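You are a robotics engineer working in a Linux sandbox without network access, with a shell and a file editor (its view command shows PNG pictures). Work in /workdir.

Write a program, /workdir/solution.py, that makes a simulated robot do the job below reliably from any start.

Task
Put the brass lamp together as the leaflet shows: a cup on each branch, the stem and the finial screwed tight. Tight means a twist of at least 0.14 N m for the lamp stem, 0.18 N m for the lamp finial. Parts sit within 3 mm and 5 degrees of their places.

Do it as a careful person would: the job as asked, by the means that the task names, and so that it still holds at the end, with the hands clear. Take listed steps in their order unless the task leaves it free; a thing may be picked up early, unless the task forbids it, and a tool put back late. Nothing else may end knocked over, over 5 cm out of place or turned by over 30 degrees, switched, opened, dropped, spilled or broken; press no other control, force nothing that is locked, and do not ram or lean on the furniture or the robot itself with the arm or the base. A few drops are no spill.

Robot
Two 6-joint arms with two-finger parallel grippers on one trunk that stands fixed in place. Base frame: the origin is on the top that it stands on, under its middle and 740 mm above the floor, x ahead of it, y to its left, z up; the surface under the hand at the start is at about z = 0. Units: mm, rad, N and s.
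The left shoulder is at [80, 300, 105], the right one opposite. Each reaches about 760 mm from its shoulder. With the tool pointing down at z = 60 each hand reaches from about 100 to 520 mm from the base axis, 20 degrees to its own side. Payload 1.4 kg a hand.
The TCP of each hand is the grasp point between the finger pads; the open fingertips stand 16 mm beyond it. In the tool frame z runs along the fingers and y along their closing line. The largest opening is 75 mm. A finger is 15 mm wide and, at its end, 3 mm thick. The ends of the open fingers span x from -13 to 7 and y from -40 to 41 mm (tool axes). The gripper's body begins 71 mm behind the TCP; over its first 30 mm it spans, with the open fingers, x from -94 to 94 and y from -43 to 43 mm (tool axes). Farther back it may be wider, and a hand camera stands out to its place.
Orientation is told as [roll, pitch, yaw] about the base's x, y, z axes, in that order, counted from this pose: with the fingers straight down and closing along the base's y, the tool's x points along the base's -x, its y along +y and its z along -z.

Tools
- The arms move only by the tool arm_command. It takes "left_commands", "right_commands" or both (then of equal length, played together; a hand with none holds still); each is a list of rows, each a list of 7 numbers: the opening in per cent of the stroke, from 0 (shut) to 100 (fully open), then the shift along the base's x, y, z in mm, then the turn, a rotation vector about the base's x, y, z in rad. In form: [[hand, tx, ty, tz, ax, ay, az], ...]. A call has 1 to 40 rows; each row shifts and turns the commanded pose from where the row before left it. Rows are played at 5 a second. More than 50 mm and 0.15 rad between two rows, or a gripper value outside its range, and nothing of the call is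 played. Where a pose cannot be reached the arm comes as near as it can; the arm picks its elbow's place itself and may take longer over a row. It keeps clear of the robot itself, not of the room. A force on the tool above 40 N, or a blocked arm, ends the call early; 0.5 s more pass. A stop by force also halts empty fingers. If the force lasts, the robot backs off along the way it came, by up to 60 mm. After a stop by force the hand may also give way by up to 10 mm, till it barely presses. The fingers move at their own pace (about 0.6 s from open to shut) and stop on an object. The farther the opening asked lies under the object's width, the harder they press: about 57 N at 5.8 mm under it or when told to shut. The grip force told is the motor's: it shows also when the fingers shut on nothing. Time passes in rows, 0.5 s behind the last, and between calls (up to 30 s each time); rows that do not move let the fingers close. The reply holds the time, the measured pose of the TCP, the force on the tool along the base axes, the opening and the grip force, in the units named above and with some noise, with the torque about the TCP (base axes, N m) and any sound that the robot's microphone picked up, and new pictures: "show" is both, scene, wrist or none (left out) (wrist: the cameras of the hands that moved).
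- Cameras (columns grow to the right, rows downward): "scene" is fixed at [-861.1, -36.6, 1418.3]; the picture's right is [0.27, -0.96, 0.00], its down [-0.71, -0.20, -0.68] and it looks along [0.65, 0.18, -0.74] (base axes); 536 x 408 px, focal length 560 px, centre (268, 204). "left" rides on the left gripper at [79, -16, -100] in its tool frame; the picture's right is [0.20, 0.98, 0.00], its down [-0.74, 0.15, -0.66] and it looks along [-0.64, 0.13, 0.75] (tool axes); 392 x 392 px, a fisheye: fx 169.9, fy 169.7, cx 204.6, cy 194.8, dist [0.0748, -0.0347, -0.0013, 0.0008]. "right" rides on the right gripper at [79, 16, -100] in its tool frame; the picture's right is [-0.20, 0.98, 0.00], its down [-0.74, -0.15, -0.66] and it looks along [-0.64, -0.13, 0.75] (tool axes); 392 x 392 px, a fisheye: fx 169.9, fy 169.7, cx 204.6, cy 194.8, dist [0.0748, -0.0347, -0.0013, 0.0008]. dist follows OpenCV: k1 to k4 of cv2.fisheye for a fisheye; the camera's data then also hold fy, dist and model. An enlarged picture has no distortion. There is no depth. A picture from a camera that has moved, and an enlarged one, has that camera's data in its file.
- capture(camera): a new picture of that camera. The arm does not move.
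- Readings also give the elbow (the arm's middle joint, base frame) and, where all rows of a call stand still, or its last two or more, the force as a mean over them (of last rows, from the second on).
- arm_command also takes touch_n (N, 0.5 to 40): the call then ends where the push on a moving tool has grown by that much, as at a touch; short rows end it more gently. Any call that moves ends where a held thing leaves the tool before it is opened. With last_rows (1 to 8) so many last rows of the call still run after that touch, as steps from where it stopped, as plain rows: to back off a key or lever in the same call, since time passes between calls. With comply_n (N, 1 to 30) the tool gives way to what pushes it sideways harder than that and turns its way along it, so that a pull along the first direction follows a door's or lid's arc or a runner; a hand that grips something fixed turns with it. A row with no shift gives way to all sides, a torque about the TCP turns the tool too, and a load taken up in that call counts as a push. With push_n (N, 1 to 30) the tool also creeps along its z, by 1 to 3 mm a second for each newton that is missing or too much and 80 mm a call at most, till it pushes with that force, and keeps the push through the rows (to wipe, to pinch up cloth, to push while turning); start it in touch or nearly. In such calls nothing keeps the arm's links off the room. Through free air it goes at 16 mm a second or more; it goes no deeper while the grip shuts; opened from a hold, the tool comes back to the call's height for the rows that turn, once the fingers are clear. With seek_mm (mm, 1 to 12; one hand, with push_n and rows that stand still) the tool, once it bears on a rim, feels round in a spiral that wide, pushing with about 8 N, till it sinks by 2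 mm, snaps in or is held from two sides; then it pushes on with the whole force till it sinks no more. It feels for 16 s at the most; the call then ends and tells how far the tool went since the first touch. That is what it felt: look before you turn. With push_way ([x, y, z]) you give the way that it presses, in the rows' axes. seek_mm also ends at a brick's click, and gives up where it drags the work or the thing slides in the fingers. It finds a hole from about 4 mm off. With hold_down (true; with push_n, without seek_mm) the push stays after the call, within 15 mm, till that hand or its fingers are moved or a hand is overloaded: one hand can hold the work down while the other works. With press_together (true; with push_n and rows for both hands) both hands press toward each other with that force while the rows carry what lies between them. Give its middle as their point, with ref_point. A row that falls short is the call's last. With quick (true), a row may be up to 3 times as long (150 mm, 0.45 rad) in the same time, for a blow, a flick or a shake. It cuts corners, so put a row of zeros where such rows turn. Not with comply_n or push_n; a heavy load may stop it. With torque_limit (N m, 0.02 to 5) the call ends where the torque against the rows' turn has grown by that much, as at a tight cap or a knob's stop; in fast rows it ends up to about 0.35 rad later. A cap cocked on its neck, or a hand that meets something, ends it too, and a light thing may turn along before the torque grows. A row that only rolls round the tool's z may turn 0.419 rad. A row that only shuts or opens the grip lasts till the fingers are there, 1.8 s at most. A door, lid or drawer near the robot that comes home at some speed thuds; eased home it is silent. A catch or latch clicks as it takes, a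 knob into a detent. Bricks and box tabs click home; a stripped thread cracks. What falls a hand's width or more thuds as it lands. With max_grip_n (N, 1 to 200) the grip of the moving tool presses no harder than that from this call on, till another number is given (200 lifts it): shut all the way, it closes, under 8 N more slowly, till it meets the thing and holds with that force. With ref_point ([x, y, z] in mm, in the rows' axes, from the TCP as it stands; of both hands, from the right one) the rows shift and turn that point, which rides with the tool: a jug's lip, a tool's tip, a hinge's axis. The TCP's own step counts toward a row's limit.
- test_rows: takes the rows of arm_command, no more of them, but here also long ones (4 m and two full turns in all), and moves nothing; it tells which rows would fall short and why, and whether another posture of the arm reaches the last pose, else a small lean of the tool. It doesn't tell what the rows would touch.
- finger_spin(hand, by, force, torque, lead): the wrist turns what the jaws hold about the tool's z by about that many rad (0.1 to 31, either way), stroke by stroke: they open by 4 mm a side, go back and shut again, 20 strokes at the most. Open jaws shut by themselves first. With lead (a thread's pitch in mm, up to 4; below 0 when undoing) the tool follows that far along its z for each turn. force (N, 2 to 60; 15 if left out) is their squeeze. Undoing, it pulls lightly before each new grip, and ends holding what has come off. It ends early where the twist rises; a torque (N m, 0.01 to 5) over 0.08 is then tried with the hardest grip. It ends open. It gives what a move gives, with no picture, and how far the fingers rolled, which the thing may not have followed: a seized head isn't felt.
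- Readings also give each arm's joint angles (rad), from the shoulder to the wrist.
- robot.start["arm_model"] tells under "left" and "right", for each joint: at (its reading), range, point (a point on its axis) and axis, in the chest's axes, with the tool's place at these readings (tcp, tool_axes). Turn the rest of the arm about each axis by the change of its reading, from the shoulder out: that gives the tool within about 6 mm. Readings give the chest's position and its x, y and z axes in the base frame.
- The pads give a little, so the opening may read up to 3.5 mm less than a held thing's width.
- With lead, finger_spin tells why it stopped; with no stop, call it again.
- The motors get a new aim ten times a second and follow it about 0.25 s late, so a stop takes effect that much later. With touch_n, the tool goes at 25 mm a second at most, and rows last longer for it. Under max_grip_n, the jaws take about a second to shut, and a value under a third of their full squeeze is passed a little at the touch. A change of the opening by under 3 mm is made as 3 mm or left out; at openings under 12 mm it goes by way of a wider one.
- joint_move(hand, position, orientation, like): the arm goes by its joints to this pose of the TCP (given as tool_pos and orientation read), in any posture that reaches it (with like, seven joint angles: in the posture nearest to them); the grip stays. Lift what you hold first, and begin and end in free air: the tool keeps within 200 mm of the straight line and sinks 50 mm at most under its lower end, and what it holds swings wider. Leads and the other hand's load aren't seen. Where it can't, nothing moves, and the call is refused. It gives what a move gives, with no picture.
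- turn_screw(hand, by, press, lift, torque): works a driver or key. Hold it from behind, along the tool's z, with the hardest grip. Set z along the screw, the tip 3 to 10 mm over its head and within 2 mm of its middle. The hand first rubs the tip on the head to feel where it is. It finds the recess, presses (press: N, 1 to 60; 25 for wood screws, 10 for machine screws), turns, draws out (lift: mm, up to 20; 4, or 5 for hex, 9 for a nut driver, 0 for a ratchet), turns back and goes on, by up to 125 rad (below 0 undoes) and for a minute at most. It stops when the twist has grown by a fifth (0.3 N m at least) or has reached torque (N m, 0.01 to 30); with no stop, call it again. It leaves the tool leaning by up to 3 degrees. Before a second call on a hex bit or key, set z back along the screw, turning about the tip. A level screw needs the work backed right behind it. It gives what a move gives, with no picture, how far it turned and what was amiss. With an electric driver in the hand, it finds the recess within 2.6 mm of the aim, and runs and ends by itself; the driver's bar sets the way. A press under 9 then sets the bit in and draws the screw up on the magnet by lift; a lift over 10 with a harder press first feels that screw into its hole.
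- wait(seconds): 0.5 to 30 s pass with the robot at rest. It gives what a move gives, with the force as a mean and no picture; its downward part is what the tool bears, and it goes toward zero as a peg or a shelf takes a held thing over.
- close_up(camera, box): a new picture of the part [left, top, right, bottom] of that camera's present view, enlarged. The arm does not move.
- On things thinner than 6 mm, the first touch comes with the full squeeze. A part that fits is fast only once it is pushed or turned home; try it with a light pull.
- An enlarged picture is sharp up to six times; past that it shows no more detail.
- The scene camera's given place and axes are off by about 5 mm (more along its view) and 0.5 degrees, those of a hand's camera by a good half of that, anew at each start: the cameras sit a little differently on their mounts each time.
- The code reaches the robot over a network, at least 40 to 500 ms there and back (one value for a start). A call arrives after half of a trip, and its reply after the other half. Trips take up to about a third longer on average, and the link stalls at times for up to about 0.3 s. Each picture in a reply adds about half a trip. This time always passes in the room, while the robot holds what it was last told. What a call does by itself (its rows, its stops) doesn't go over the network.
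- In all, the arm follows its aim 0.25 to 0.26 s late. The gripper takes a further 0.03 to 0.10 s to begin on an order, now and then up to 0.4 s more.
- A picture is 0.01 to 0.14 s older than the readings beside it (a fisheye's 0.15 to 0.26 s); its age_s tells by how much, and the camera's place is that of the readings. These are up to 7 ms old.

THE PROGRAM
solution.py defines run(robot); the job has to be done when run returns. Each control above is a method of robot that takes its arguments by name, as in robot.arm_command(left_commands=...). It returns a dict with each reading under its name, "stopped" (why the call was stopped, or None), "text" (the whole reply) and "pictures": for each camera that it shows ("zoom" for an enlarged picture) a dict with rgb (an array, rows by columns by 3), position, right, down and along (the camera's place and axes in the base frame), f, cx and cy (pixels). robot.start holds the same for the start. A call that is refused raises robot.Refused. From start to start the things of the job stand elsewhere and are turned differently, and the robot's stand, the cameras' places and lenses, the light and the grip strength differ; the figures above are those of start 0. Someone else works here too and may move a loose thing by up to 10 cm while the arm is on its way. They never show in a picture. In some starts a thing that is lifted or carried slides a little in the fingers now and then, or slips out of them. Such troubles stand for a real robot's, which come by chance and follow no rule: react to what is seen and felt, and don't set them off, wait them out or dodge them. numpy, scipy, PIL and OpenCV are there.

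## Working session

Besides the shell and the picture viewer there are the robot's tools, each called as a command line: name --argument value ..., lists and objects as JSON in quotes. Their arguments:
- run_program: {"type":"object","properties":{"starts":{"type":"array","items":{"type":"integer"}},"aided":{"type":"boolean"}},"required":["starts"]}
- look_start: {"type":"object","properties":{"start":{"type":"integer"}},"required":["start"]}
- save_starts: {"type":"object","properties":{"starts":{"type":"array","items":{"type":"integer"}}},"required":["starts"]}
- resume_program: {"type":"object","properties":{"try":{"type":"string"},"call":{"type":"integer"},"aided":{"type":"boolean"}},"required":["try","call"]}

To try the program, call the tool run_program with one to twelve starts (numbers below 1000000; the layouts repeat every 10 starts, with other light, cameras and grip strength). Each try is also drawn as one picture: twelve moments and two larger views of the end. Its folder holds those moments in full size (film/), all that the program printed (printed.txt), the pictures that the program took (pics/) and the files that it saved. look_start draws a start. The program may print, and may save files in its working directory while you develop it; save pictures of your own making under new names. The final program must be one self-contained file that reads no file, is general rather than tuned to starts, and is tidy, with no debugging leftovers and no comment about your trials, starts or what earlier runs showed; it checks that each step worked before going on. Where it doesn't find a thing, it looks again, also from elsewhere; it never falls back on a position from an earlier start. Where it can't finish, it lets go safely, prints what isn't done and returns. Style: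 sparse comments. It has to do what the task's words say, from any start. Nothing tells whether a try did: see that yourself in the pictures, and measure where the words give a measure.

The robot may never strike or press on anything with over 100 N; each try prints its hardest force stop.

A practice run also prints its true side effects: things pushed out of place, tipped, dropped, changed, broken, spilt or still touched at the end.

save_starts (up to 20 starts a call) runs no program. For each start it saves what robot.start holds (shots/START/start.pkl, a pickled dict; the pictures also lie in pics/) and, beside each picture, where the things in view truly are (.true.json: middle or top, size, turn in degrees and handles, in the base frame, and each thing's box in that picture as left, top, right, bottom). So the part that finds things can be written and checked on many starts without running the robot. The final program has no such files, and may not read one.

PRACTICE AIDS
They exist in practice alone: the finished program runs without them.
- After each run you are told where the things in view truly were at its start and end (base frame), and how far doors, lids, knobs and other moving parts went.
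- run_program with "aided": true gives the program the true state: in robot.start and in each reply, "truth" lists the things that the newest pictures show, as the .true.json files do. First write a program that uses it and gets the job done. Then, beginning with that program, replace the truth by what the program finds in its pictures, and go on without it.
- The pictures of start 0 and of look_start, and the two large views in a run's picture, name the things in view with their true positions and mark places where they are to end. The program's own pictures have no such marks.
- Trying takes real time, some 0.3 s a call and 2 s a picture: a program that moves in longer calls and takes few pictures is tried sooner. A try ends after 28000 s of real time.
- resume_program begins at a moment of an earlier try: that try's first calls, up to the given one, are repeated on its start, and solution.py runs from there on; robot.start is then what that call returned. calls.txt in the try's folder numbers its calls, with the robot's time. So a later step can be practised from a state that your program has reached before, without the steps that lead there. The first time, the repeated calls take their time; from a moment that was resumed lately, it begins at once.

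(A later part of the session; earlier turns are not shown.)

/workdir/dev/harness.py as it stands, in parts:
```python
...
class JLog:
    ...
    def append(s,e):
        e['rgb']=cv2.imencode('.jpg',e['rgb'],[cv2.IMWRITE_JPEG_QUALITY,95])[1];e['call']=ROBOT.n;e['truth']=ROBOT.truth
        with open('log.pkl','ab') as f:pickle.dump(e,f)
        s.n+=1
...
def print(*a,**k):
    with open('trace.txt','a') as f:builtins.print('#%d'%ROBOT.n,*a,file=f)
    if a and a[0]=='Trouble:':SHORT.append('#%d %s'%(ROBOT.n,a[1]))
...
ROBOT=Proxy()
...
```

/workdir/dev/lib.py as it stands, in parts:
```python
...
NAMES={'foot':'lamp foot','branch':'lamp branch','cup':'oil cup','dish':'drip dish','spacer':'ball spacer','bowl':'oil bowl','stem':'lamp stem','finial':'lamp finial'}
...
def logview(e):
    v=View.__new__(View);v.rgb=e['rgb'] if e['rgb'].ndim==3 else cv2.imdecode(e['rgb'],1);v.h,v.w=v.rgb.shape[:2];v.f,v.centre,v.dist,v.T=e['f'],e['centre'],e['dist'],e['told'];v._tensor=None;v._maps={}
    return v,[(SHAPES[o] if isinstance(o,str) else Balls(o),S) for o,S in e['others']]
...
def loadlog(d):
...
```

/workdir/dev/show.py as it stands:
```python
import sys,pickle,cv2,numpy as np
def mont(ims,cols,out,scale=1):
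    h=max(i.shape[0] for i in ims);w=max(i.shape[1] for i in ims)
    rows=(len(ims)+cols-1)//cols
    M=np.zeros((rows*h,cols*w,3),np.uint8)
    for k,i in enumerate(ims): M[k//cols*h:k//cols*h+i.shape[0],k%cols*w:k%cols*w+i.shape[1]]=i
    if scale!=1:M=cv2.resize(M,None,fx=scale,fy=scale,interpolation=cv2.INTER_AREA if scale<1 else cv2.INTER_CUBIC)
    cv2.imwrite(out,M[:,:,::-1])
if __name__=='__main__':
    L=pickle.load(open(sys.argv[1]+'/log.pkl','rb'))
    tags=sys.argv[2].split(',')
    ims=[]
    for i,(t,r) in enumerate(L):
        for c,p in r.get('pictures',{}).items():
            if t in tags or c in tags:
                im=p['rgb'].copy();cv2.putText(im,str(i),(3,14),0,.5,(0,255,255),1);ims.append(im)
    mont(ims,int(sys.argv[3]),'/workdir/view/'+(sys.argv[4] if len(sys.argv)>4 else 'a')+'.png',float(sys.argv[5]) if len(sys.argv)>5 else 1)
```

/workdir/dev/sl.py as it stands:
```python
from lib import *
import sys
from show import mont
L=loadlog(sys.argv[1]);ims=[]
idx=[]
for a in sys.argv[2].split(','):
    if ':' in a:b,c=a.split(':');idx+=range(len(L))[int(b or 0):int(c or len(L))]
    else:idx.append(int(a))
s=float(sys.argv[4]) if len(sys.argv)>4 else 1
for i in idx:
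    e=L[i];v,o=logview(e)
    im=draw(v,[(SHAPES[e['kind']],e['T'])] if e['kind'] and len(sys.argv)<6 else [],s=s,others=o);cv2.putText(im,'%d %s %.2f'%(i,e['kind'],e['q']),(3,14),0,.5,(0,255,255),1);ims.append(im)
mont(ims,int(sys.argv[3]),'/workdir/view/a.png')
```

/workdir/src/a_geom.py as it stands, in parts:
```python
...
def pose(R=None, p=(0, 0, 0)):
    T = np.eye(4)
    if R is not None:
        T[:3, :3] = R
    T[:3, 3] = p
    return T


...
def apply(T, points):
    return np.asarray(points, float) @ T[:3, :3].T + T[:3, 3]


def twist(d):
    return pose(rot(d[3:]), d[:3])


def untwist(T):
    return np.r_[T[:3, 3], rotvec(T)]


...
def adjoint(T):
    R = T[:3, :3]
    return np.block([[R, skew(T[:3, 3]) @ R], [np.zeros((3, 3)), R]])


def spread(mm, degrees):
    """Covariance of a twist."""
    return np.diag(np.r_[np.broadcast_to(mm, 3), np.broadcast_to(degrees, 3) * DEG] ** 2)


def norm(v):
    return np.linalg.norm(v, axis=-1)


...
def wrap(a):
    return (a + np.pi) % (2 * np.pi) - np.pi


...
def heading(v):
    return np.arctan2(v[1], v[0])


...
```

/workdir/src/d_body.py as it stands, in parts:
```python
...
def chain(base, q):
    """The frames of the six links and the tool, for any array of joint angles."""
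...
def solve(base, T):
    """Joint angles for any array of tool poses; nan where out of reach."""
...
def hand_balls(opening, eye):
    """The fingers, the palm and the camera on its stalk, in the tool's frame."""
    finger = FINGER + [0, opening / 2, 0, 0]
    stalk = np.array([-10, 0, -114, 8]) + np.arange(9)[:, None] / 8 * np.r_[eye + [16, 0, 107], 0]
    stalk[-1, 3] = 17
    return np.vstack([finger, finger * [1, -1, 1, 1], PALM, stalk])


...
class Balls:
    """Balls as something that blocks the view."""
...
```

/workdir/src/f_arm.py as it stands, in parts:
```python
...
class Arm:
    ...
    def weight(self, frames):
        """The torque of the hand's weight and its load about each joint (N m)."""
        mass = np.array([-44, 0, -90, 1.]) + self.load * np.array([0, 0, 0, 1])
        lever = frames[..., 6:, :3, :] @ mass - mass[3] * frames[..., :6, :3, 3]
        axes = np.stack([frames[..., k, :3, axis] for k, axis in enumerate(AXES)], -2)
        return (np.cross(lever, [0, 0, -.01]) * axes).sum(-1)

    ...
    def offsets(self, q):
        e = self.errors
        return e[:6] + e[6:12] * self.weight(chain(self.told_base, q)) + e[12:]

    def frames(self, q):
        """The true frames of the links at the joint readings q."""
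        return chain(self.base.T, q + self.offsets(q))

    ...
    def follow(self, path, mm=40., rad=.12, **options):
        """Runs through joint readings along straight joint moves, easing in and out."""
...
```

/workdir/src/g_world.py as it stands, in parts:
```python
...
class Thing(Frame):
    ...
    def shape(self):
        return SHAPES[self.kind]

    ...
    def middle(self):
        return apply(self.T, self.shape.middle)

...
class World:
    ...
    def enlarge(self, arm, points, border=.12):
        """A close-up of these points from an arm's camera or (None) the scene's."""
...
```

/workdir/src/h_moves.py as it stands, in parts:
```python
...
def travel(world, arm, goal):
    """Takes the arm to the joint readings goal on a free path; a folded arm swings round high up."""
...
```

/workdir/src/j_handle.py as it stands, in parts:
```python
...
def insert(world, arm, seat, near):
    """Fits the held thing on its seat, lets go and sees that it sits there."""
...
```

```bash
cd /workdir; grep -v " sees " runs/017_start44/trace.txt | grep -v -e identify -e checkpoint -e lowered -e "lined up" -e "   stopped" | sed 's/; the commanded pose.*//' | cut -c1-150 | head -100
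```

```text
#3 leaflet [593.   31.  -43.2] 0.5119573163986206
#54 foot [ 8.  3. -0.] t0.87 branch [6. 4. 0.] t1.00 cup [ 8.  3. -0.] t1.08 branch [5. 3. 0.] t0.95 cup [11.  5. -0.] t1.10 branch [ 5.  3. -1.] t1.0
#54 carry left cup [499.  41.  16.] to [300. 460.   0.] False 27.8 45.5
#63 gripped cup 45.5 43.2 52.9
#65 in hand [ 0.55 -0.29  0.49 -0.19  0.03  0.  ] 43.2 [-0.1  0.1 -1.6]
#74 scores [[28.0, 3.0, -30.0, 5.0, 28.0], [1.0, 5.0, 3.0, -30.0, -30.0], [1.0, 4.0, 1.0, -30.0, -30.0], [27.0, 5.0, -1.0, 22.0, 26.0], [27.0, 0.0, -3
#74 carry left branch [572. 157.  21.] to [432. 132.  87.] True 27.6 5.6
#83 gripped branch 5.6 5.4 52.9
#85 in hand [ 0.13  0.17 -0.39  0.62 -0.08 -0.02] 5.4 [ 0.3 -0.1 -2. ]
#104 placed branch True [ 0.27 -0.28  0.02]
#105 scores [[1.0, 5.0, 3.0, -30.0], [0.0, 4.0, 1.0, -30.0], [27.0, 5.0, -1.0, 22.0], [27.0, 0.0, -3.0, 4.0]]
#105 carry left branch [524. 487.  20.] to [448. 164.  87.] True 26.7 5.6
#112 gripped branch 5.6 5.4 53.0
#114 in hand [-0.45  0.11  0.21  0.39 -0.07 -0.03] 5.1 [-0.2  0.  -2.1]
#115 Trouble: stopped in row 4 (left hand): the held thing left the tool
#119 scores [[1.0, 5.0, 3.0, -30.0], [0.0, 4.0, 1.0, -30.0], [27.0, 5.0, -1.0, 22.0], [27.0, 0.0, -2.0, 6.0]]
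#119 carry left branch [489. 503.  21.] to [448. 164.  87.] True 27.2 5.6
#128 gripped branch 5.6 5.4 52.5
#130 in hand [-0.32  0.12 -0.54  0.55  0.37  0.02] 5.4 [ 0.2 -0.1 -1.9]
#150 placed branch True [0.3  0.43 0.03]
#151 scores [[7.0, 3.0, -30.0], [4.0, 1.0, -30.0], [5.0, -2.0, 22.0]]
#151 carry left branch [260. 337.  21.] to [397. 137.  87.] True 22.0 5.6
#158 gripped branch 5.6 5.4 53.2
#160 in hand [-0.11 -0.02  0.18  0.24 -0.06  0.12] 5.4 [ 0.5 -0.7 -1.3]
#180 placed branch True [0.37 1.12 0.03]
#181 scores [[7.0, 3.0], [4.0, 1.0]]
#181 carry left branch [667. 561.  21.] to [ 83. -42.   1.] False 5.6 7.1
#191 gripped branch 7.1 5.7 53.2
#193 in hand [-0.41  1.85 -1.73  0.89  0.3   0.32] 5.7 [ 0.8  1.2 -1.4]
#202 scores [[7.0, 29.0], [4.0, 1.0]]
#202 carry left branch [120. -20.  21.] to [391. 172.  87.] True 28.9 5.6
#211 gripped branch 5.6 5.1 52.8
#213 in hand [ 0.08  0.25  0.01  0.11 -0.19 -0.27] 5.1 [ 0.2  0.2 -1.8]
#230 placed branch True [ 0.1  -0.18  0.02]
#231 scores [[4.0]]
#231 carry left branch [767. 369.  21.] to [98.  3.  1.] False 1.2 7.1
#241 gripped branch 7.1 6.0 53.4
#243 in hand [ 0.46 -9.88  2.93 -0.91  0.77  3.27] 6.0 [ 3.7 -0.1 -1.4]
#252 scores [[17.0]]
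#252 carry right branch [121.  40.  21.] to [421. 188.  87.] True 24.3 5.6
#275 replan
#275 scores [[26.0]]
#275 carry right branch [121.  40.  21.] to [421. 188.  87.] True 25.7 5.6
#285 gripped branch 5.6 5.4 52.4
#287 in hand [ 0.91 -0.16 -0.13 -0.24 -0.24 -0.15] 5.4 [ 0.3 -0.2 -2.7]
#308 placed branch True [0.49 0.37 0.02]
#309 scores [[28.0, 28.0, 28.0, 28.0, 28.0], [28.0, 28.0, 28.0, 28.0, 28.0], [28.0, 28.0, 28.0, 28.0, 28.0], [28.0, 28.0, 27.0, 28.0, 27.0], [27.0, 27
#309 carry left cup [ 208. -141.   16.] to [321. 206. 122.] True 27.8 45.5
#319 gripped cup 45.5 43.5 52.2
#321 in hand [0.06 0.31 0.01 1.2  0.22 0.  ] 43.5 [-0.2 -0.5 -1.9]
#322 Trouble: stopped in row 4 (left hand): the held thing left the tool
#327 scores [[28.0, 28.0, 28.0, 28.0, 28.0], [28.0, 28.0, 28.0, 28.0, 28.0], [28.0, 28.0, 27.0, 28.0, 27.0], [27.0, 28.0, 26.0, 28.0, 26.0], [28.0, 28
#327 carry left cup [258.   1.  16.] to [321. 206. 122.] True 27.8 45.5
#337 gripped cup 45.5 43.8 52.8
#339 in hand [-0.42 -0.19  0.16  0.05  0.04  0.  ] 43.8 [ 0.4 -0.6 -1.5]
#357 placed cup True [0.68 0.25 0.01]
#358 scores [[28.0, 28.0, 28.0, 28.0], [28.0, 27.0, 28.0, 27.0], [27.0, 26.0, 28.0, 26.0], [28.0, 28.0, 28.0, 28.0]]
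#358 carry left cup [ 219. -130.   16.] to [522. 175. 123.] True 27.8 45.5
#369 gripped cup 45.5 43.5 53.1
#370 Trouble: stopped in row 6 (left hand): the held thing left the tool
#374 scores [[28.0, 28.0, 28.0, 28.0], [28.0, 27.0, 28.0, 27.0], [27.0, 26.0, 27.0, 26.0], [28.0, 28.0, 28.0, 28.0]]
#374 carry left cup [300. 459.  16.] to [522. 175. 123.] True 27.8 45.5
#383 gripped cup 45.5 42.9 52.4
#385 in hand [ 0.16 -0.28 -0.21  0.06  0.04  0.  ] 42.9 [ 0.8  0.8 -1.1]
#406 placed cup True [1.02 0.14 0.  ]
#407 scores [[28.0, 27.0, 28.0], [28.0, 26.0, 28.0], [28.0, 28.0, 28.0]]
#407 carry left cup [ 219. -130.   16.] to [433. 264. 123.] True 27.7 45.5
#417 gripped cup 45.5 42.9 53.2
#419 in hand [-0.63 -0.22  0.42  0.04  0.48  0.  ] 42.9 [-0.6  0.1 -2.1]
#420 Trouble: stopped in row 8 (left hand): the held thing left the tool
#427 scores [[28.0, 27.0, 28.0], [27.0, 26.0, 28.0], [-30.0, -30.0, -30.0]]
#427 carry right cup [213. 237.  16.] to [465.  62. 122.] True 27.6 45.5
#437 gripped cup 45.5 43.8 52.7
#439 in hand [-0.46  0.02 -0.79 -0.64  0.01 -0.  ] 43.8 [ 0.4  0.  -2.3]
#460 placed cup True [0.5  0.66 0.  ]
#461 scores [[26.0, 27.0], [-30.0, -30.0]]
#461 carry right cup [274. 170.  16.] to [340.  82. 122.] True 27.5 45.5
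#471 gripped cup 45.5 43.8 52.7
#472 Trouble: stopped in row 6 (right hand): the held thing left the tool
#483 scores [[-30.0, -30.0], [26.0, 27.0]]
#483 carry right cup [271. 169.  16.] to [340.  82. 122.] True 27.2 45.5
#492 gripped cup 45.5 43.2 52.6
#494 in hand [ 0.4   0.44 -0.1   0.    0.14 -0.  ] 43.2 [ 0.   0.  -2.6]
#514 placed cup True [0.64 0.45 0.01]
#515 scores [[-30]]
#515 carry left cup [431. -14.  16.] to [220.  60.  32.] False 16.7 23.8
#526 gripped cup 23.8 21.6 51.9
#528 in hand [ 0.74 -0.28 -0.54  0.1  -0.17  0.  ] 21.6 [-1.   0.2 -1.2]
#529 Trouble: stopped in row 12 (left hand): the held thing left the tool
#534 scores [[-30]]
#534 carry left cup [270.  32.  16.] to [220.  60.  32.] False 16.9 23.8
#543 gripped cup 23.8 21.3 52.9
#545 in hand [ 0.69 -0.26 -0.63 -0.02 -0.01  0.  ] 21.3 [-0.4  0.2 -2. ]
#554 scores [[-30]]
#554 carry left cup [220.  59.  16.] to [300. 480.  32.] False 16.9 23.8
#563 gripped cup 23.8 21.3 53.3
#565 in hand [ 0.4  -0.16 -0.13 -0.08  0.3   0.  ] 21.3 [ 0.6 -1.2 -1.8]
#573 scores [[-30]]
#573 carry left cup [300. 480.  16.] to [300. 480.  32.] False 17.0 23.8
#583 gripped cup 23.8 21.3 52.9
```

```bash
cd /workdir/dev; export OMP_NUM_THREADS=1; python sl.py ../runs/017_start48 109,110,113,115,119,120,124,126 4 0.75; sed -n 186,215p ../runs/017_start48/calls.txt | cut -c1-130
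```

```text
186 250.8 s close_up
187 251.1 s close_up
188 251.4 s close_up
189 251.7 s close_up
190 252.0 s close_up
191 252.7 s close_up
192 253.0 s close_up
193 253.3 s close_up
194 253.7 s close_up
195 254.1 s close_up
196 254.4 s close_up
197 254.8 s close_up
198 255.1 s close_up
199 255.4 s close_up
200 255.8 s close_up
201 256.1 s close_up
202 259.0 s arm_command
203 259.2 s close_up
204 259.6 s close_up
205 264.6 s arm_command
206 264.8 s close_up
207 265.1 s close_up
208 265.5 s close_up
209 268.7 s arm_command
210 268.9 s close_up
211 269.2 s close_up
212 271.9 s arm_command
213 275.1 s arm_command
214 275.3 s close_up
215 276.9 s arm_command
```

View /workdir/view/a.png

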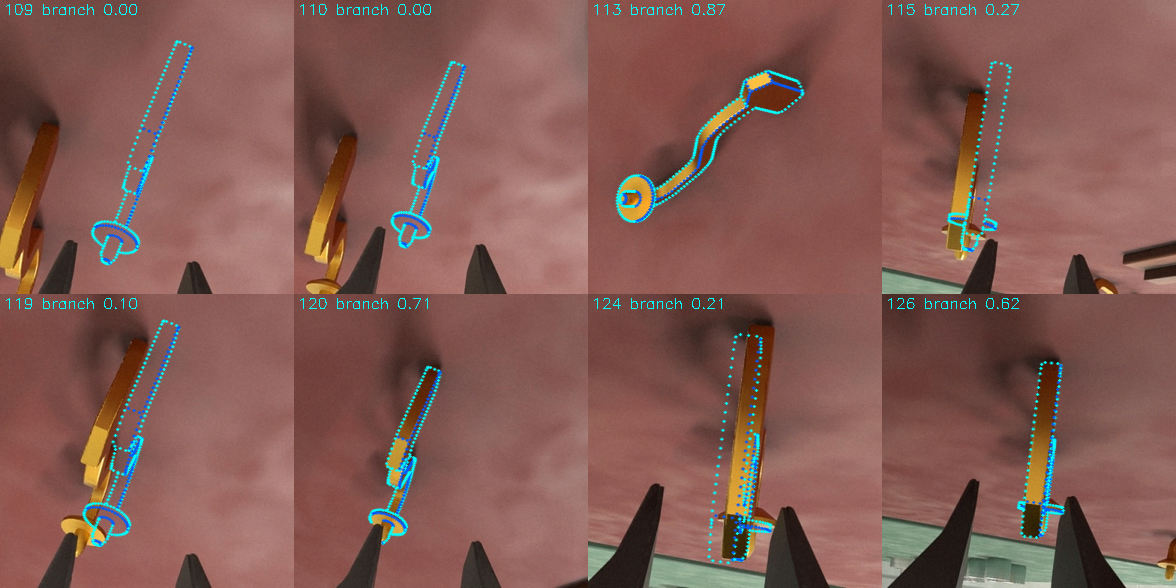

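```bash
cd /workdir/dev; export OMP_NUM_THREADS=1; cat > t.py <<'E'
from harness import *
from builtins import print
L=loadlog('../runs/017_start48');w=pickle.load(open('../runs/017_start48/ck184.pkl','rb'));a=w.arms['left']
print(a.errors/DEG,untwist(inv(a.told_base)@a.base.T),np.sqrt(np.diag(w.belief.P)[a.index])/DEG)
th=[t for t in w.things if t.kind=='branch' and norm(t.middle[:2]-[646,345])<9][0]
for i in [109,110,113,115,116,119,120,122,124,126,127,128,130,132,134]:
    e=L[i];v,o=logview(e);read=e['told']@inv(a.mount);q=solve(a.told_base,read)
    cam=a.frames(q)[6]@a.camera.local;prior=inv(cam)@th.T
    A=adjoint(inv(prior));cov=A@spread(8,2)@A.T
    f=fit(v,SHAPES['branch'],prior,cov,[(Balls(hand_balls(22,a.mount[:3,3])),inv(a.camera.local))],6)
    cam2=th.T@inv(f.T);q2=solve(a.base.T,cam2@inv(a.camera.local))
    print(i,e['call'],'q',q,'Q%.2f'%f.quality,'shift',apply(cam@f.T,SHAPES['branch'].middle)-th.middle,'dq',(q2-q-a.offsets(q))/DEG,'tq',a.weight(chain(a.told_base,q))[1:])
E
python t.py
```

```text
[ 0.18 -0.32 -0.06  4.73 -0.99 -2.12  0.    0.2   0.1   0.14  0.56  0.    0.07  0.   -0.01 -0.01  0.06  0.08] [13.43 -2.33 -5.15  0.   -0.02  0.  ] [0.32 0.17 0.33 0.22 0.06 0.34 0.   0.06 0.1  0.14 0.18 0.2  0.09 0.08 0.06 0.09 0.11 0.14]
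109 186 q [-0.01  0.96  0.48  1.27  1.87  1.23] Q0.20 shift [26.43  9.58 30.91] dq [-0.73 -8.48 21.11 -9.06 -1.44 10.95] tq [ 5.12  2.97  0.62 -0.2  -0.  ]
110 187 q [-0.01  0.96  0.48  1.28  1.87  1.23] Q0.28 shift [28.39 17.27 31.09] dq [-1.12 -8.73 21.18 -8.83 -2.6  11.75] tq [ 5.11  2.95  0.61 -0.21  0.  ]
113 204 q [0.35 0.38 0.83 1.27 1.39 1.6 ] Q0.68 shift [-18.3   -9.52 -28.28] dq [-0.22 -1.22 -2.12 -0.63  0.58  0.14] tq [3.97 2.99 0.91 0.11 0.  ]
115 206 q [-0.18  1.01  0.58  1.26  2.31  1.29] Q0.63 shift [9.85 0.19 2.94] dq [-0.31 -3.79  7.76 -3.13  0.28  0.52] tq [ 5.08  2.85  0.39 -0.49  0.  ]
116 207 q [-0.18  1.01  0.58  1.26  2.31  1.29] Q0.64 shift [8.99 0.51 1.04] dq [-0.28 -4.61  8.93 -4.11  0.15  0.44] tq [ 5.08  2.85  0.39 -0.49  0.  ]
119 210 q [-0.01  0.97  0.45  1.28  1.88  1.22] Q0.68 shift [14.75 -0.03  4.63] dq [-0.07 -9.91 19.56 -9.92  0.14  0.2 ] tq [ 5.14  2.96  0.62 -0.21 -0.  ]
120 211 q [-0.01  0.97  0.45  1.28  1.88  1.22] Q0.68 shift [14.8   0.05  4.69] dq [-0.06 -9.49 18.75 -9.34  0.1   0.21] tq [ 5.14  2.96  0.62 -0.21  0.  ]
122 214 q [-0.12  1.02  0.57  1.05  2.22  0.98] Q0.63 shift [ 9.62 -1.66  0.83] dq [ 0.02 -4.26  8.13 -3.44  0.13  0.28] tq [ 5.36  3.11  0.65 -0.4   0.  ]
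124 216 q [-0.11  1.    0.69  0.95  2.22  0.96] Q0.62 shift [ 6.06  1.61 -0.12] dq [-0.27 -2.69  5.03 -2.25  0.15  0.29] tq [ 5.38  3.15  0.65 -0.4   0.  ]
126 218 q [-0.11  1.    0.69  0.95  2.22  0.96] Q0.62 shift [6.52 1.73 0.33] dq [-0.31 -2.63  5.   -2.12  0.25  0.43] tq [ 5.38  3.15  0.65 -0.4   0.  ]
127 220 q [-0.16  0.99  0.49  1.2   2.24  1.01] Q0.45 shift [14.38 -2.02  9.98] dq [-0.27  3.23 -4.94  6.16  0.92  5.13] tq [ 5.18  2.98  0.6  -0.42  0.  ]
128 221 q [-0.16  0.98  0.49  1.2   2.24  1.  ] Q0.69 shift [12.69 -3.01  4.53] dq [ 0.   -7.96 16.02 -8.1   0.27  0.22] tq [ 5.18  2.98  0.6  -0.42  0.  ]
130 223 q [-0.14  1.02  0.54  1.07  2.23  0.98] Q0.63 shift [10.32 -0.03  1.21] dq [-0.24 -4.95  9.61 -4.24  0.32  0.35] tq [ 5.34  3.1   0.65 -0.41  0.  ]
132 225 q [-0.12  0.99  0.69  0.97  2.22  0.96] Q0.62 shift [6.54 1.13 0.29] dq [-0.22 -2.52  4.72 -1.9   0.14  0.33] tq [ 5.35  3.15  0.65 -0.41 -0.  ]
134 227 q [-0.12  0.99  0.69  0.97  2.22  0.96] Q0.66 shift [6.65 1.11 0.29] dq [-0.25 -2.1   3.89 -1.24  0.23  0.5 ] tq [ 5.35  3.15  0.65 -0.41  0.  ]
```

```bash
cd /workdir/dev; export OMP_NUM_THREADS=1; cat > batch.py <<'E'
from harness import *
from builtins import print
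import glob
def data(run,side,maxcall=9999):
    L=loadlog('../runs/'+run);ck=sorted(glob.glob('../runs/%s/ck*.pkl'%run),key=lambda f:int(f.split('ck')[-1][:-4]))
    w=pickle.load(open(ck[0],'rb'));a=w.arms[side];D=[]
    for i,e in enumerate(L):
        if e['side']!=side or 'info' not in e or e['q']<.55 or e['kind'] not in('foot','cup','branch','dish','bowl','spacer') or e['call']>maxcall:continue
        S=e['cam']@e['T'];sh=SHAPES[e['kind']];m=apply(S,sh.middle)
        c=[t for t in e['truth'] if t['name']==NAMES[e['kind']] and norm(np.array(t['centre'])-m)<30]
        if not c or c[0]['tilt']>30:continue
        t=c[0]
        if e['kind']!='foot' and abs(t['centre'][2]-apply(RESTS[e['kind']][0],sh.middle)[2])>.7:continue
        y=t['yaw']*DEG
        if e['kind']=='foot':y+=72*DEG*np.round(wrap(heading(S[:3,0])-y)/72/DEG)
        elif e['kind']!='branch':y=heading(S[:3,0])
        R=rz(y)@RESTS[e['kind']][0][:3,:3];T=pose(R,np.array(t['centre'])-R@sh.middle)
        q=solve(a.told_base,e['told']@inv(a.mount))
        sight=np.r_[inv(e['T'])[:3,3],0,0,0]
        N=spread(.5,.3)+np.outer(sight,sight)*.004**2
        W=e['info']@np.linalg.inv(np.eye(6)+N@e['info']);W=(W+W.T)/2;ev,V=np.linalg.eigh(W)
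        D.append((i,q,T,e['T'],(V*np.sqrt(np.maximum(ev,0))).T,e['kind']))
    return a,D
def solve_all(a,D,sig,extra=None,show=True):
    Q=np.array([d[1] for d in D]);a.load=0;tq=a.weight(chain(a.told_base,Q));L0=LINKS.copy()
    def res(x):
        p=x*sig;G=globals()
        import harness
        harness.LINKS=L0+np.array([(0,0,0),(0,0,0),(0,0,p[24]),(p[25],0,0),(0,0,p[26]),(0,0,p[27])])
        off=p[6:12]+p[12:18]*tq+(extra(Q,tq,p[28:]) if extra else 0)
        C=chain(a.told_base@twist(p[:6]),Q+off)[:,6]@a.mount@twist(p[18:24]);harness.LINKS=L0
        res.r=np.array([untwist(inv(d[3])@inv(c)@d[2]) for c,d in zip(C,D)])
        res.w=np.array([d[4]@r for d,r in zip(D,res.r)])
        return np.r_[res.w.ravel(),x]
    s=least_squares(res,np.zeros(len(sig)),loss='soft_l1');res(s.x);p=s.x*sig
    print(' n',len(D),'cost %.0f'%s.cost,'base',p[:3],p[3:6]/DEG,'off',p[6:12]/DEG,'comp',p[12:18]/DEG,'mount',p[18:21],p[21:24]/DEG,'links',p[24:28],p[28:]/DEG)
    return res,p
def sigs(base=3,brot=.3,off=3,comp=.5,links=1e-3,extra=()):
    return np.r_[[base]*3,[brot*DEG]*3,[off*DEG]*6,[comp*DEG]*6,[2.5]*3,[.4*DEG]*3,[links]*4,np.array(extra)*DEG]
if __name__=='__main__':
    for run,side in (('017_start48','left'),('017_start44','left'),('017_start44','right')):
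        a,D=data(run,side,700);print(run,side)
        solve_all(a,D,sigs());r,p=solve_all(a,D,sigs(links=5))
        for k in np.argsort(-norm(r.w))[:4]:print('   ',D[k][0],D[k][5],D[k][1],r.r[k][:3],r.r[k][3:]/DEG)
E
python batch.py
```

```text
017_start48 left
 n 82 cost 475 base [17.45 -2.48 -6.93] [ 0.26 -0.85  0.01] off [ 0.54 -0.1  -0.29  4.95 -1.05 -2.29] comp [-0.    0.19  0.03  0.22  0.72 -0.  ] mount [ 1.33 -0.98  4.49] [ 0.27 -0.15 -0.18] links [-0. -0.  0. -0.] []
 n 82 cost 448 base [17.75 -2.11 -7.44] [ 0.25 -0.85  0.01] off [ 0.55  0.48 -1.29  5.16 -1.12 -2.32] comp [0.   0.12 0.18 0.07 0.8  0.  ] mount [0.85 1.01 2.34] [ 0.28 -0.1  -0.12] links [-2.1  -2.    1.18 -3.21] []
    120 branch [-0.01  0.97  0.45  1.28  1.88  1.22] [-6.5   8.63 -2.5 ] [ 0.23  0.29 -0.08]
    121 branch [-0.01  0.97  0.45  1.28  1.88  1.22] [-6.09  8.59 -2.74] [ 0.27  0.28 -0.06]
    128 branch [-0.16  0.98  0.49  1.2   2.24  1.  ] [-4.95  8.12 -2.06] [ 0.19 -0.02 -0.04]
    129 branch [-0.16  0.98  0.49  1.2   2.24  1.  ] [-2.37  7.77 -2.92] [ 0.24 -0.14  0.09]
017_start44 left
 n 71 cost 148 base [-15.7    1.54  -1.41] [-0.11 -1.   -0.  ] off [-0.23  0.13  0.35 -3.72  0.41  1.63] comp [ 0.    0.14 -0.12  0.31  0.38  0.  ] mount [-2.14  1.77 -5.18] [-0.19 -0.03  0.06] links [-0. -0. -0.  0.] []
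 n 71 cost 142 base [-15.74   1.46   0.71] [-0.11 -1.02 -0.  ] off [-0.23  0.24  0.05 -3.94  0.43  1.62] comp [ 0.    0.12  0.03  0.37  0.16 -0.  ] mount [-2.04 -0.61 -2.22] [-0.18 -0.06  0.04] links [-0.31 -0.94 -2.57  4.77] []
    55 branch [-0.22  0.8   1.    1.06  1.38 -0.5 ] [-2.28  1.33  0.03] [ 0.08 -0.51 -0.1 ]
    54 branch [-0.21  0.78  0.95  1.12  1.38 -0.5 ] [-1.97  1.17  0.39] [ 0.07 -0.46 -0.05]
    117 branch [-1.29  0.17  1.69  1.22  1.07 -1.31] [-0.83  1.55  0.68] [-0.   -0.06 -0.34]
    177 cup [-1.23  0.63  1.3   0.91  1.57  0.06] [ 1.9   0.05 -0.6 ] [0.22 0.14 0.66]
017_start44 right
 n 27 cost 55 base [13.97  1.78 -4.1 ] [-0.12 -1.21  0.  ] off [ 0.53  0.55 -0.2   3.15 -1.42  1.52] comp [-0.    0.07  0.07  0.3   0.33 -0.  ] mount [-0.58  0.77 -2.3 ] [ 0.09 -0.18 -0.15] links [ 0.  0. -0.  0.] []
 n 27 cost 47 base [13.1   1.56 -5.73] [-0.09 -1.2   0.  ] off [ 0.43 -0.25  0.23  3.29 -1.42  1.57] comp [-0.    0.18 -0.01  0.46  0.25  0.  ] mount [-0.53 -0.9  -1.37] [ 0.04 -0.14 -0.13] links [ 2.52  0.38 -1.57  1.45] []
    249 cup [ 1.21  0.21  1.9   0.09  1.45 -0.17] [ 2.16 -0.18 -0.06] [-0.02  0.14  0.3 ]
    150 foot [1.07 0.38 1.28 0.72 1.72 1.37] [-0.41  2.04  0.16] [-0.02  0.07  0.09]
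    153 foot [ 1.11  0.39  1.39  0.61  0.74 -0.96] [-2.09  0.89  0.23] [0.1  0.17 0.25]
    148 foot [0.66 0.06 2.03 0.01 1.96 0.27] [0.36 1.09 1.06] [-0.15 -0.15 -0.13]
```

```bash
cd /workdir/dev; export OMP_NUM_THREADS=1; cat > t.py <<'E'
from batch import *
def jac(a,Q):
    F=chain(a.told_base,Q);ax=np.stack([F[:,k,:3,x] for k,x in enumerate(AXES)],1)
    return np.concatenate([np.cross(ax,F[:,6:,:3,3]-F[:,:6,:3,3])/1000,ax],2).transpose(0,2,1)
for run,side in (('017_start48','left'),('017_start44','left'),('017_start44','right')):
    a,D=data(run,side,700);print(run,side,'min q2',min(d[1][2] for d in D));J=jac(a,np.array([d[1] for d in D]))
    def full(Q,tq,p):
        lam=.05*np.exp(p[3]);return (J.transpose(0,2,1)@np.linalg.solve(J@J.transpose(0,2,1)+lam**2*np.eye(6),np.tile(np.r_[p[:3]/1000,0,0,0],(len(Q),1))[...,None]))[...,0]
    def pos(Q,tq,p):
        lam=.05*np.exp(p[3]);K=J[:,:3];return (K.transpose(0,2,1)@np.linalg.solve(K@K.transpose(0,2,1)+lam**2*np.eye(3),np.tile(p[:3]/1000,(len(Q),1))[...,None]))[...,0]
    for f in (full,pos):
        r,p=solve_all(a,D,sigs(base=2,extra=np.array([15,15,15,1])/DEG),f);print('   ',f.__name__,p[28:31],.05*np.exp(p[31]))
E
python t.py | sed 's/links.*//'
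```

```text
017_start48 left min q2 0.45197334370888576
 n 82 cost 146 base [-0.78 -0.61 -1.83] [ 0.17 -1.05  0.01] off [ 0.55  0.22 -0.31  4.98 -1.02 -2.28] comp [ 0.    0.12  0.06  0.07  0.49 -0.  ] mount [0.44 0.33 3.68] [ 0.4  -0.09 -0.08] 
    full [19.46 -1.73 -6.1 ] 0.008733768953286323
 n 82 cost 442 base [ 17.24  -1.96 -15.76] [ 0.34 -0.67  0.01] off [ 0.56  1.3  -0.58  6.39 -1.11 -2.3 ] comp [ 0.    0.08 -0.14  0.74  1.46  0.  ] mount [ 1.06 -0.58  4.52] [ 0.17 -0.1  -0.12] 
    pos [ 1.06 -0.57 19.57] 0.30886604828055064
017_start44 left min q2 0.7225662939528144
 n 71 cost 141 base [-0.74 -1.06  0.1 ] [-0.14 -1.1  -0.  ] off [-0.23  0.28  0.25 -3.7   0.4   1.61] comp [ 0.    0.13 -0.1   0.29  0.39 -0.  ] mount [-2.2   1.89 -5.23] [-0.17 -0.03  0.07] 
    full [-14.97   2.59  -1.35] 0.017287882603994206
 n 71 cost 151 base [-15.39   1.64  -1.03] [-0.11 -1.02 -0.  ] off [-0.23  0.06  0.36 -3.79  0.42  1.64] comp [ 0.    0.15 -0.1   0.3   0.36  0.  ] mount [-2.17  1.69 -5.17] [-0.2  -0.03  0.07] 
    pos [-0.32 -0.11 -0.37] 0.05139576334467491
017_start44 right min q2 0.6151797095290994
 n 27 cost 47 base [ 0.12  0.66 -0.16] [-0.12 -1.32  0.  ] off [ 0.57  0.53 -0.    3.08 -1.42  1.53] comp [-0.    0.08  0.07  0.23  0.34 -0.  ] mount [-0.44  1.22 -2.3 ] [ 0.11 -0.22 -0.18] 
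    full [14.66  1.45 -3.99] 0.021337125096154905
 n 27 cost 53 base [12.99  3.2  -3.11] [-0.04 -1.18  0.01] off [ 0.79 -0.55 -0.22  2.89 -1.39  1.57] comp [-0.    0.16  0.01  0.26  0.06  0.  ] mount [-1.03  0.51 -2.4 ] [ 0.07 -0.13 -0.08] 
    pos [  4.97  -4.28 -14.85] 0.4659576673215379
```

```bash
cd /workdir/dev; export OMP_NUM_THREADS=1; cat > t.py <<'E'
from batch import *
def jac(a,Q):
    F=chain(a.told_base,Q);ax=np.stack([F[:,k,:3,x] for k,x in enumerate(AXES)],1)
    return np.concatenate([np.cross(ax,F[:,6:,:3,3]-F[:,:6,:3,3])/1000,ax],2).transpose(0,2,1)
for run,side in (('017_start48','left'),('017_start44','left'),('017_start44','right')):
    a,D=data(run,side,700);print(run,side,'min q2',min(d[1][2] for d in D));J=jac(a,np.array([d[1] for d in D]))
    def full(Q,tq,p):
        lam=.02*np.exp(p[3]);return (J.transpose(0,2,1)@np.linalg.solve(J@J.transpose(0,2,1)+lam**2*np.eye(6),np.tile(np.r_[p[:3]/1000,p[4:7]],(len(Q),1))[...,None]))[...,0]
    for base,brot,tr in ((2,.5,1),(.5,.02,1),(.5,1,.001)):
        r,p=solve_all(a,D,sigs(base=base,brot=brot,extra=np.r_[np.array([15,15,15,1])/DEG,tr,tr,tr]),full);print('   ',p[28:31],'%.4f'%(.02*np.exp(p[31])),p[32:35]/DEG)
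    print(np.sqrt((r.w**2).mean(0)))
E
python t.py | sed 's/links.*//'; python - <<'E'
import pickle
for n in (0,4,8,14):
    s=pickle.load(open(f'/workdir/shots/{n}/start.pkl','rb'));print(s['chest position'],s['chest axes'])
E
```

```text
017_start48 left min q2 0.45197334370888576
 n 82 cost 139 base [-0.49 -0.23 -2.28] [ 0.13 -1.14  0.02] off [ 0.59  0.22 -0.28  4.92 -1.07 -2.18] comp [-0.    0.13  0.07  0.04  0.37 -0.  ] mount [0.43 0.28 3.38] [ 0.38 -0.06 -0.05] 
    [19.29 -2.29 -5.92] 0.0095 [ 0.13  0.13 -0.16]
 n 82 cost 199 base [-0.56 -0.22 -1.43] [ 0.1  -1.02  0.  ] off [ 0.58  0.14 -0.13  4.86 -1.07 -2.19] comp [-0.    0.12  0.05  0.09  0.38 -0.  ] mount [0.44 0.15 3.57] [ 0.39 -0.06 -0.05] 
    [19.47 -2.17 -6.15] 0.0095 [ 0.14  0.08 -0.12]
 n 82 cost 146 base [-0.82 -0.44 -1.17] [ 0.17 -1.04  0.06] off [ 0.5   0.23 -0.22  4.94 -1.03 -2.27] comp [-0.    0.12  0.04  0.13  0.54 -0.  ] mount [0.47 0.17 3.79] [ 0.39 -0.09 -0.08] 
    [19.5  -1.89 -6.43] 0.0089 [ 0.  0. -0.]
[1.1  1.07 1.19 0.64 0.74 0.7 ]
017_start44 left min q2 0.7225662939528144
 n 71 cost 135 base [-0.41 -1.67  0.42] [-0.18 -1.23 -0.01] off [-0.17  0.23  0.18 -3.79  0.38  1.75] comp [ 0.    0.15 -0.04  0.25  0.41  0.  ] mount [-2.39  1.58 -5.06] [-0.23  0.02  0.12] 
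    [-15.38   3.17  -1.58] 0.0158 [ 0.05  0.16 -0.24]
 n 71 cost 185 base [-0.16  0.03  0.01] [-0.  -0.8 -0. ] off [-0.17  0.17  0.38 -3.53  0.4   1.73] comp [ 0.    0.12 -0.18  0.37  0.36  0.  ] mount [-2.34  1.96 -5.41] [-0.22  0.    0.1 ] 
    [-15.34   1.19  -0.94] 0.0220 [-0.1  -0.25 -0.22]
 n 71 cost 139 base [-0.06 -0.09  0.  ] [-0.14 -1.11 -0.02] off [-0.21  0.29  0.25 -3.7   0.41  1.61] comp [ 0.    0.13 -0.1   0.3   0.41 -0.  ] mount [-2.19  1.87 -5.21] [-0.17 -0.03  0.07] 
    [-15.63   1.59  -1.21] 0.0172 [-0.  0. -0.]
[0.71 1.28 1.5  0.81 0.46 0.65]
017_start44 right min q2 0.6151797095290994
 n 27 cost 43 base [0.15 1.55 0.13] [ 0.15 -1.4   0.02] off [ 0.63  0.49  0.09  2.95 -1.31  1.54] comp [-0.    0.11  0.06  0.21  0.28 -0.  ] mount [-0.85  1.32 -2.45] [ 0.08 -0.17 -0.11] 
    [15.33  0.44 -5.66] 0.0259 [-0.35 -0.04 -0.23]
 n 27 cost 89 base [0.14 0.21 0.07] [-0.01 -0.41 -0.  ] off [ 0.47 -0.47  0.36  3.34 -0.78  1.29] comp [-0.    0.14  0.1   0.2   0.72 -0.  ] mount [-0.77  0.21 -1.04] [ 0.06 -0.2  -0.14] 
    [16.08  3.12 -2.86] 0.0224 [-0.35 -1.43 -0.24]
 n 27 cost 44 base [-0.01  0.04 -0.02] [-0.12 -1.35  0.06] off [ 0.51  0.57 -0.03  3.09 -1.42  1.52] comp [0.   0.08 0.07 0.22 0.33 0.  ] mount [-0.51  1.3  -2.35] [ 0.11 -0.21 -0.17] 
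    [14.69  2.14 -4.12] 0.0196 [-0. -0. -0.]
[0.45 1.04 1.47 0.68 0.64 0.41]
[-0.1, 0.1, 104.9] [[1.0, 0.0, 0.0], [0.0, 1.0, 0.0], [0.0, 0.0, 1.0]]
[0.1, -0.2, 105.0] [[1.0, 0.0, 0.0], [0.0, 1.0, 0.0], [0.0, 0.0, 1.0]]
[-0.0, -0.1, 105.0] [[1.0, 0.0, 0.0], [0.0, 1.0, 0.0], [0.0, 0.0, 1.0]]
[0.1, 0.1, 105.1] [[1.0, 0.0, 0.0], [0.0, 1.0, 0.0], [0.0, 0.0, 1.0]]
```

```bash
cd /workdir
cat > solution.py <<'E'
import sys;sys.path.insert(0,'/workdir/dev')
import harness as H
from harness import *
@guarded
def run(robot):
    s44=abs(robot.start['time']-T44)<1
    folder,n=('017_start44',54) if s44 else ('017_start48',91)
    ROBOT.n=n;w=pickle.load(open('/workdir/runs/%s/ck%d.pkl'%(folder,n-1),'rb'));a=w.arms['left']
    th=min((t for t in w.things if t.kind=='branch'),key=lambda t:norm(t.middle[:2]-([662,557] if s44 else [615,607])))
    h=heading(th.middle-a.told_base[:3,3]);R=rz(h)@ry(-.3)@DOWN
    rs=np.arange(480,700,.25);Ts=np.array([pose(R,a.told_base[:3,3]*[1,1,0]+rz(h)@[r,0,105]) for r in rs]);Q=solve(a.told_base,Ts)
    out=[];seq=[1.5,1.3,1.1,1,.9,.8,.72,.65,.58,.52,.46,.4,.35,.3,.4,.52,.65,.8,1.1]
    for k,q2 in enumerate(seq):
        q=Q[np.nanargmin(np.abs(Q[:,2]-q2))]
        if not k:H.travel(w,a,q)
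        else:a.follow([q],mm=6,rest=3)
        r=a.reply
        pts=apply(th.T,th.shape.hull*1.5-.5*th.shape.middle);v=w.enlarge(a,pts)
        prior=inv(a.camera.T)@th.T;A=adjoint(inv(prior));f=fit(v,th.shape,prior,A@spread(10,1)@A.T,[(Balls(hand_balls(75,a.mount[:3,3])),inv(a.camera.local))],5)
        e=(th.T@inv(f.T)@inv(a.camera.local))[:3,3]
        print(q2,'q',a.q[1:4],'J',np.array(r['left_joint angles'])[[1,3,4]],'Q%.2f'%f.quality,'read',(rz(-h)@(a.read-a.told_base)[:3,3])[[0,2]],'true',(rz(-h)@(e-a.told_base[:3,3]))[[0,2]],'model',(rz(-h)@(a.T-a.told_base)[:3,3])[[0,2]],'F',a.force)
        out.append((a.q,f.T,f.info,f.quality,th.T))
    pickle.dump(out,open('sweep.pkl','wb'))
E
t=$(sed -n 54p runs/017_start44/calls.txt | awk '{print $2}'); echo $t; sed -n 53,55p runs/017_start44/calls.txt; ls runs/017_start44/ck5*.pkl runs/017_start48/ck9*.pkl; sed -i "s/T44/$t/" solution.py
```

```text
63.9
53 63.6 s close_up
54 63.9 s capture
55 90.9 s arm_command
runs/017_start44/ck515.pkl
runs/017_start44/ck53.pkl
runs/017_start44/ck531.pkl
runs/017_start44/ck554.pkl
runs/017_start44/ck573.pkl
runs/017_start44/ck593.pkl
runs/017_start48/ck90.pkl
runs/017_start48/ck91.pkl
```

resume_program --try "017_start44" --call 54

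```text
start 44: the program ran to its end; ended at 101 s after 38 calls; force stops 0; side effects: none; picture: runs/018_start44/film.png
truly, at the start (base frame, mm): lamp foot middle [410.0, 156.0, 60.0], turned -135.0 degrees; lamp branch middle [761.0, 364.0, 21.0], turned 141.0 degrees; oil cup middle [268.0, 168.0, 16.0], turned -120.0 degrees; lamp branch middle [662.0, 557.0, 21.0], turned 123.0 degrees; oil cup middle [200.0, -144.0, 16.0], turned -149.0 degrees; lamp branch middle [519.0, 485.0, 21.0], turned -35.0 degrees; oil cup middle [207.0, 235.0, 16.0], turned -72.0 degrees; lamp branch middle [564.0, 154.0, 21.0], turned -42.0 degrees; oil cup middle [490.0, 37.0, 16.0], turned -65.0 degrees; lamp branch middle [252.0, 334.0, 21.0], turned -14.0 degrees; oil cup middle [251.0, -1.0, 16.0], turned 158.0 degrees; drip dish middle [338.0, 256.0, 5.0], turned -28.0 degrees; ball spacer middle [420.0, 487.0, 11.0], turned 59.0 degrees; oil bowl middle [321.0, -226.0, 11.0], turned 125.0 degrees; lamp stem middle [482.0, 243.0, 16.0], turned 113.0 degrees; lamp finial middle [663.0, 269.0, 13.0], turned 142.0 degrees
truly, at the end (base frame, mm): lamp foot middle [410.0, 156.0, 60.0], turned -135.0 degrees; lamp branch middle [761.0, 364.0, 21.0], turned 141.0 degrees; oil cup middle [268.0, 168.0, 16.0], turned -120.0 degrees; lamp branch middle [662.0, 557.0, 21.0], turned 123.0 degrees; oil cup middle [200.0, -144.0, 16.0], turned -149.0 degrees; lamp branch middle [519.0, 485.0, 21.0], turned -35.0 degrees; oil cup middle [207.0, 235.0, 16.0], turned -72.0 degrees; lamp branch middle [564.0, 154.0, 21.0], turned -42.0 degrees; oil cup middle [490.0, 37.0, 16.0], turned -65.0 degrees; lamp branch middle [252.0, 334.0, 21.0], turned -14.0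 degrees; oil cup middle [251.0, -1.0, 16.0], turned 158.0 degrees; drip dish middle [338.0, 256.0, 5.0], turned -28.0 degrees; ball spacer middle [420.0, 487.0, 11.0], turned 59.0 degrees; oil bowl middle [321.0, -226.0, 11.0], turned 125.0 degrees; lamp stem middle [482.0, 243.0, 16.0], turned 113.0 degrees; lamp finial middle [663.0, 269.0, 13.0], turned 142.0 degrees
calls 92 time 101 real 22 cpu 3
```

resume_program --try "017_start48" --call 91

```text
start 48: the program ran to its end; ended at 144 s after 38 calls; force stops 0; side effects: none; picture: runs/019_start48/film.png
truly, at the start (base frame, mm): lamp foot middle [344.0, 216.0, 60.0], turned 137.0 degrees; lamp branch middle [652.0, 345.0, 21.0], turned 66.0 degrees; oil cup middle [192.0, 261.0, 16.0], turned -113.0 degrees; lamp branch middle [373.0, 353.0, 21.0], turned 132.0 degrees; oil cup middle [-34.0, 148.0, 16.0], turned -26.0 degrees; lamp branch middle [449.0, 302.0, 21.0], turned 39.0 degrees; oil cup middle [140.0, -12.0, 16.0], turned 55.0 degrees; lamp branch middle [615.0, 607.0, 21.0], turned -64.0 degrees; oil cup middle [162.0, 131.0, 16.0], turned 170.0 degrees; lamp branch middle [180.0, 377.0, 21.0], turned 114.0 degrees; oil cup middle [197.0, -104.0, 16.0], turned -78.0 degrees; drip dish middle [518.0, 270.0, 5.0], turned 71.0 degrees; ball spacer middle [281.0, 307.0, 11.0], turned -102.0 degrees; oil bowl middle [276.0, 57.0, 11.0], turned 51.0 degrees; lamp stem middle [386.0, 38.0, 14.0], turned -122.0 degrees; lamp finial middle [274.0, 435.0, 13.0], turned -2.0 degrees
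truly, at the end (base frame, mm): lamp foot middle [344.0, 216.0, 60.0], turned 137.0 degrees; lamp branch middle [652.0, 345.0, 21.0], turned 66.0 degrees; oil cup middle [192.0, 261.0, 16.0], turned -113.0 degrees; lamp branch middle [373.0, 353.0, 21.0], turned 132.0 degrees; oil cup middle [-34.0, 148.0, 16.0], turned -26.0 degrees; lamp branch middle [449.0, 302.0, 21.0], turned 39.0 degrees; oil cup middle [140.0, -12.0, 16.0], turned 55.0 degrees; lamp branch middle [615.0, 607.0, 21.0], turned -64.0 degrees; oil cup middle [162.0, 131.0, 16.0], turned 170.0 degrees; lamp branch middle [180.0, 377.0, 21.0], turned 114.0 degrees; oil cup middle [197.0, -104.0, 16.0], turned -78.0 degrees; drip dish middle [518.0, 270.0, 5.0], turned 71.0 degrees; ball spacer middle [281.0, 307.0, 11.0], turned -102.0 degrees; oil bowl middle [276.0, 57.0, 11.0], turned 51.0 degrees; lamp stem middle [386.0, 38.0, 14.0], turned -122.0 degrees; lamp finial middle [274.0, 435.0, 13.0], turned -2.0 degrees
calls 129 time 144 real 25 cpu 3
```

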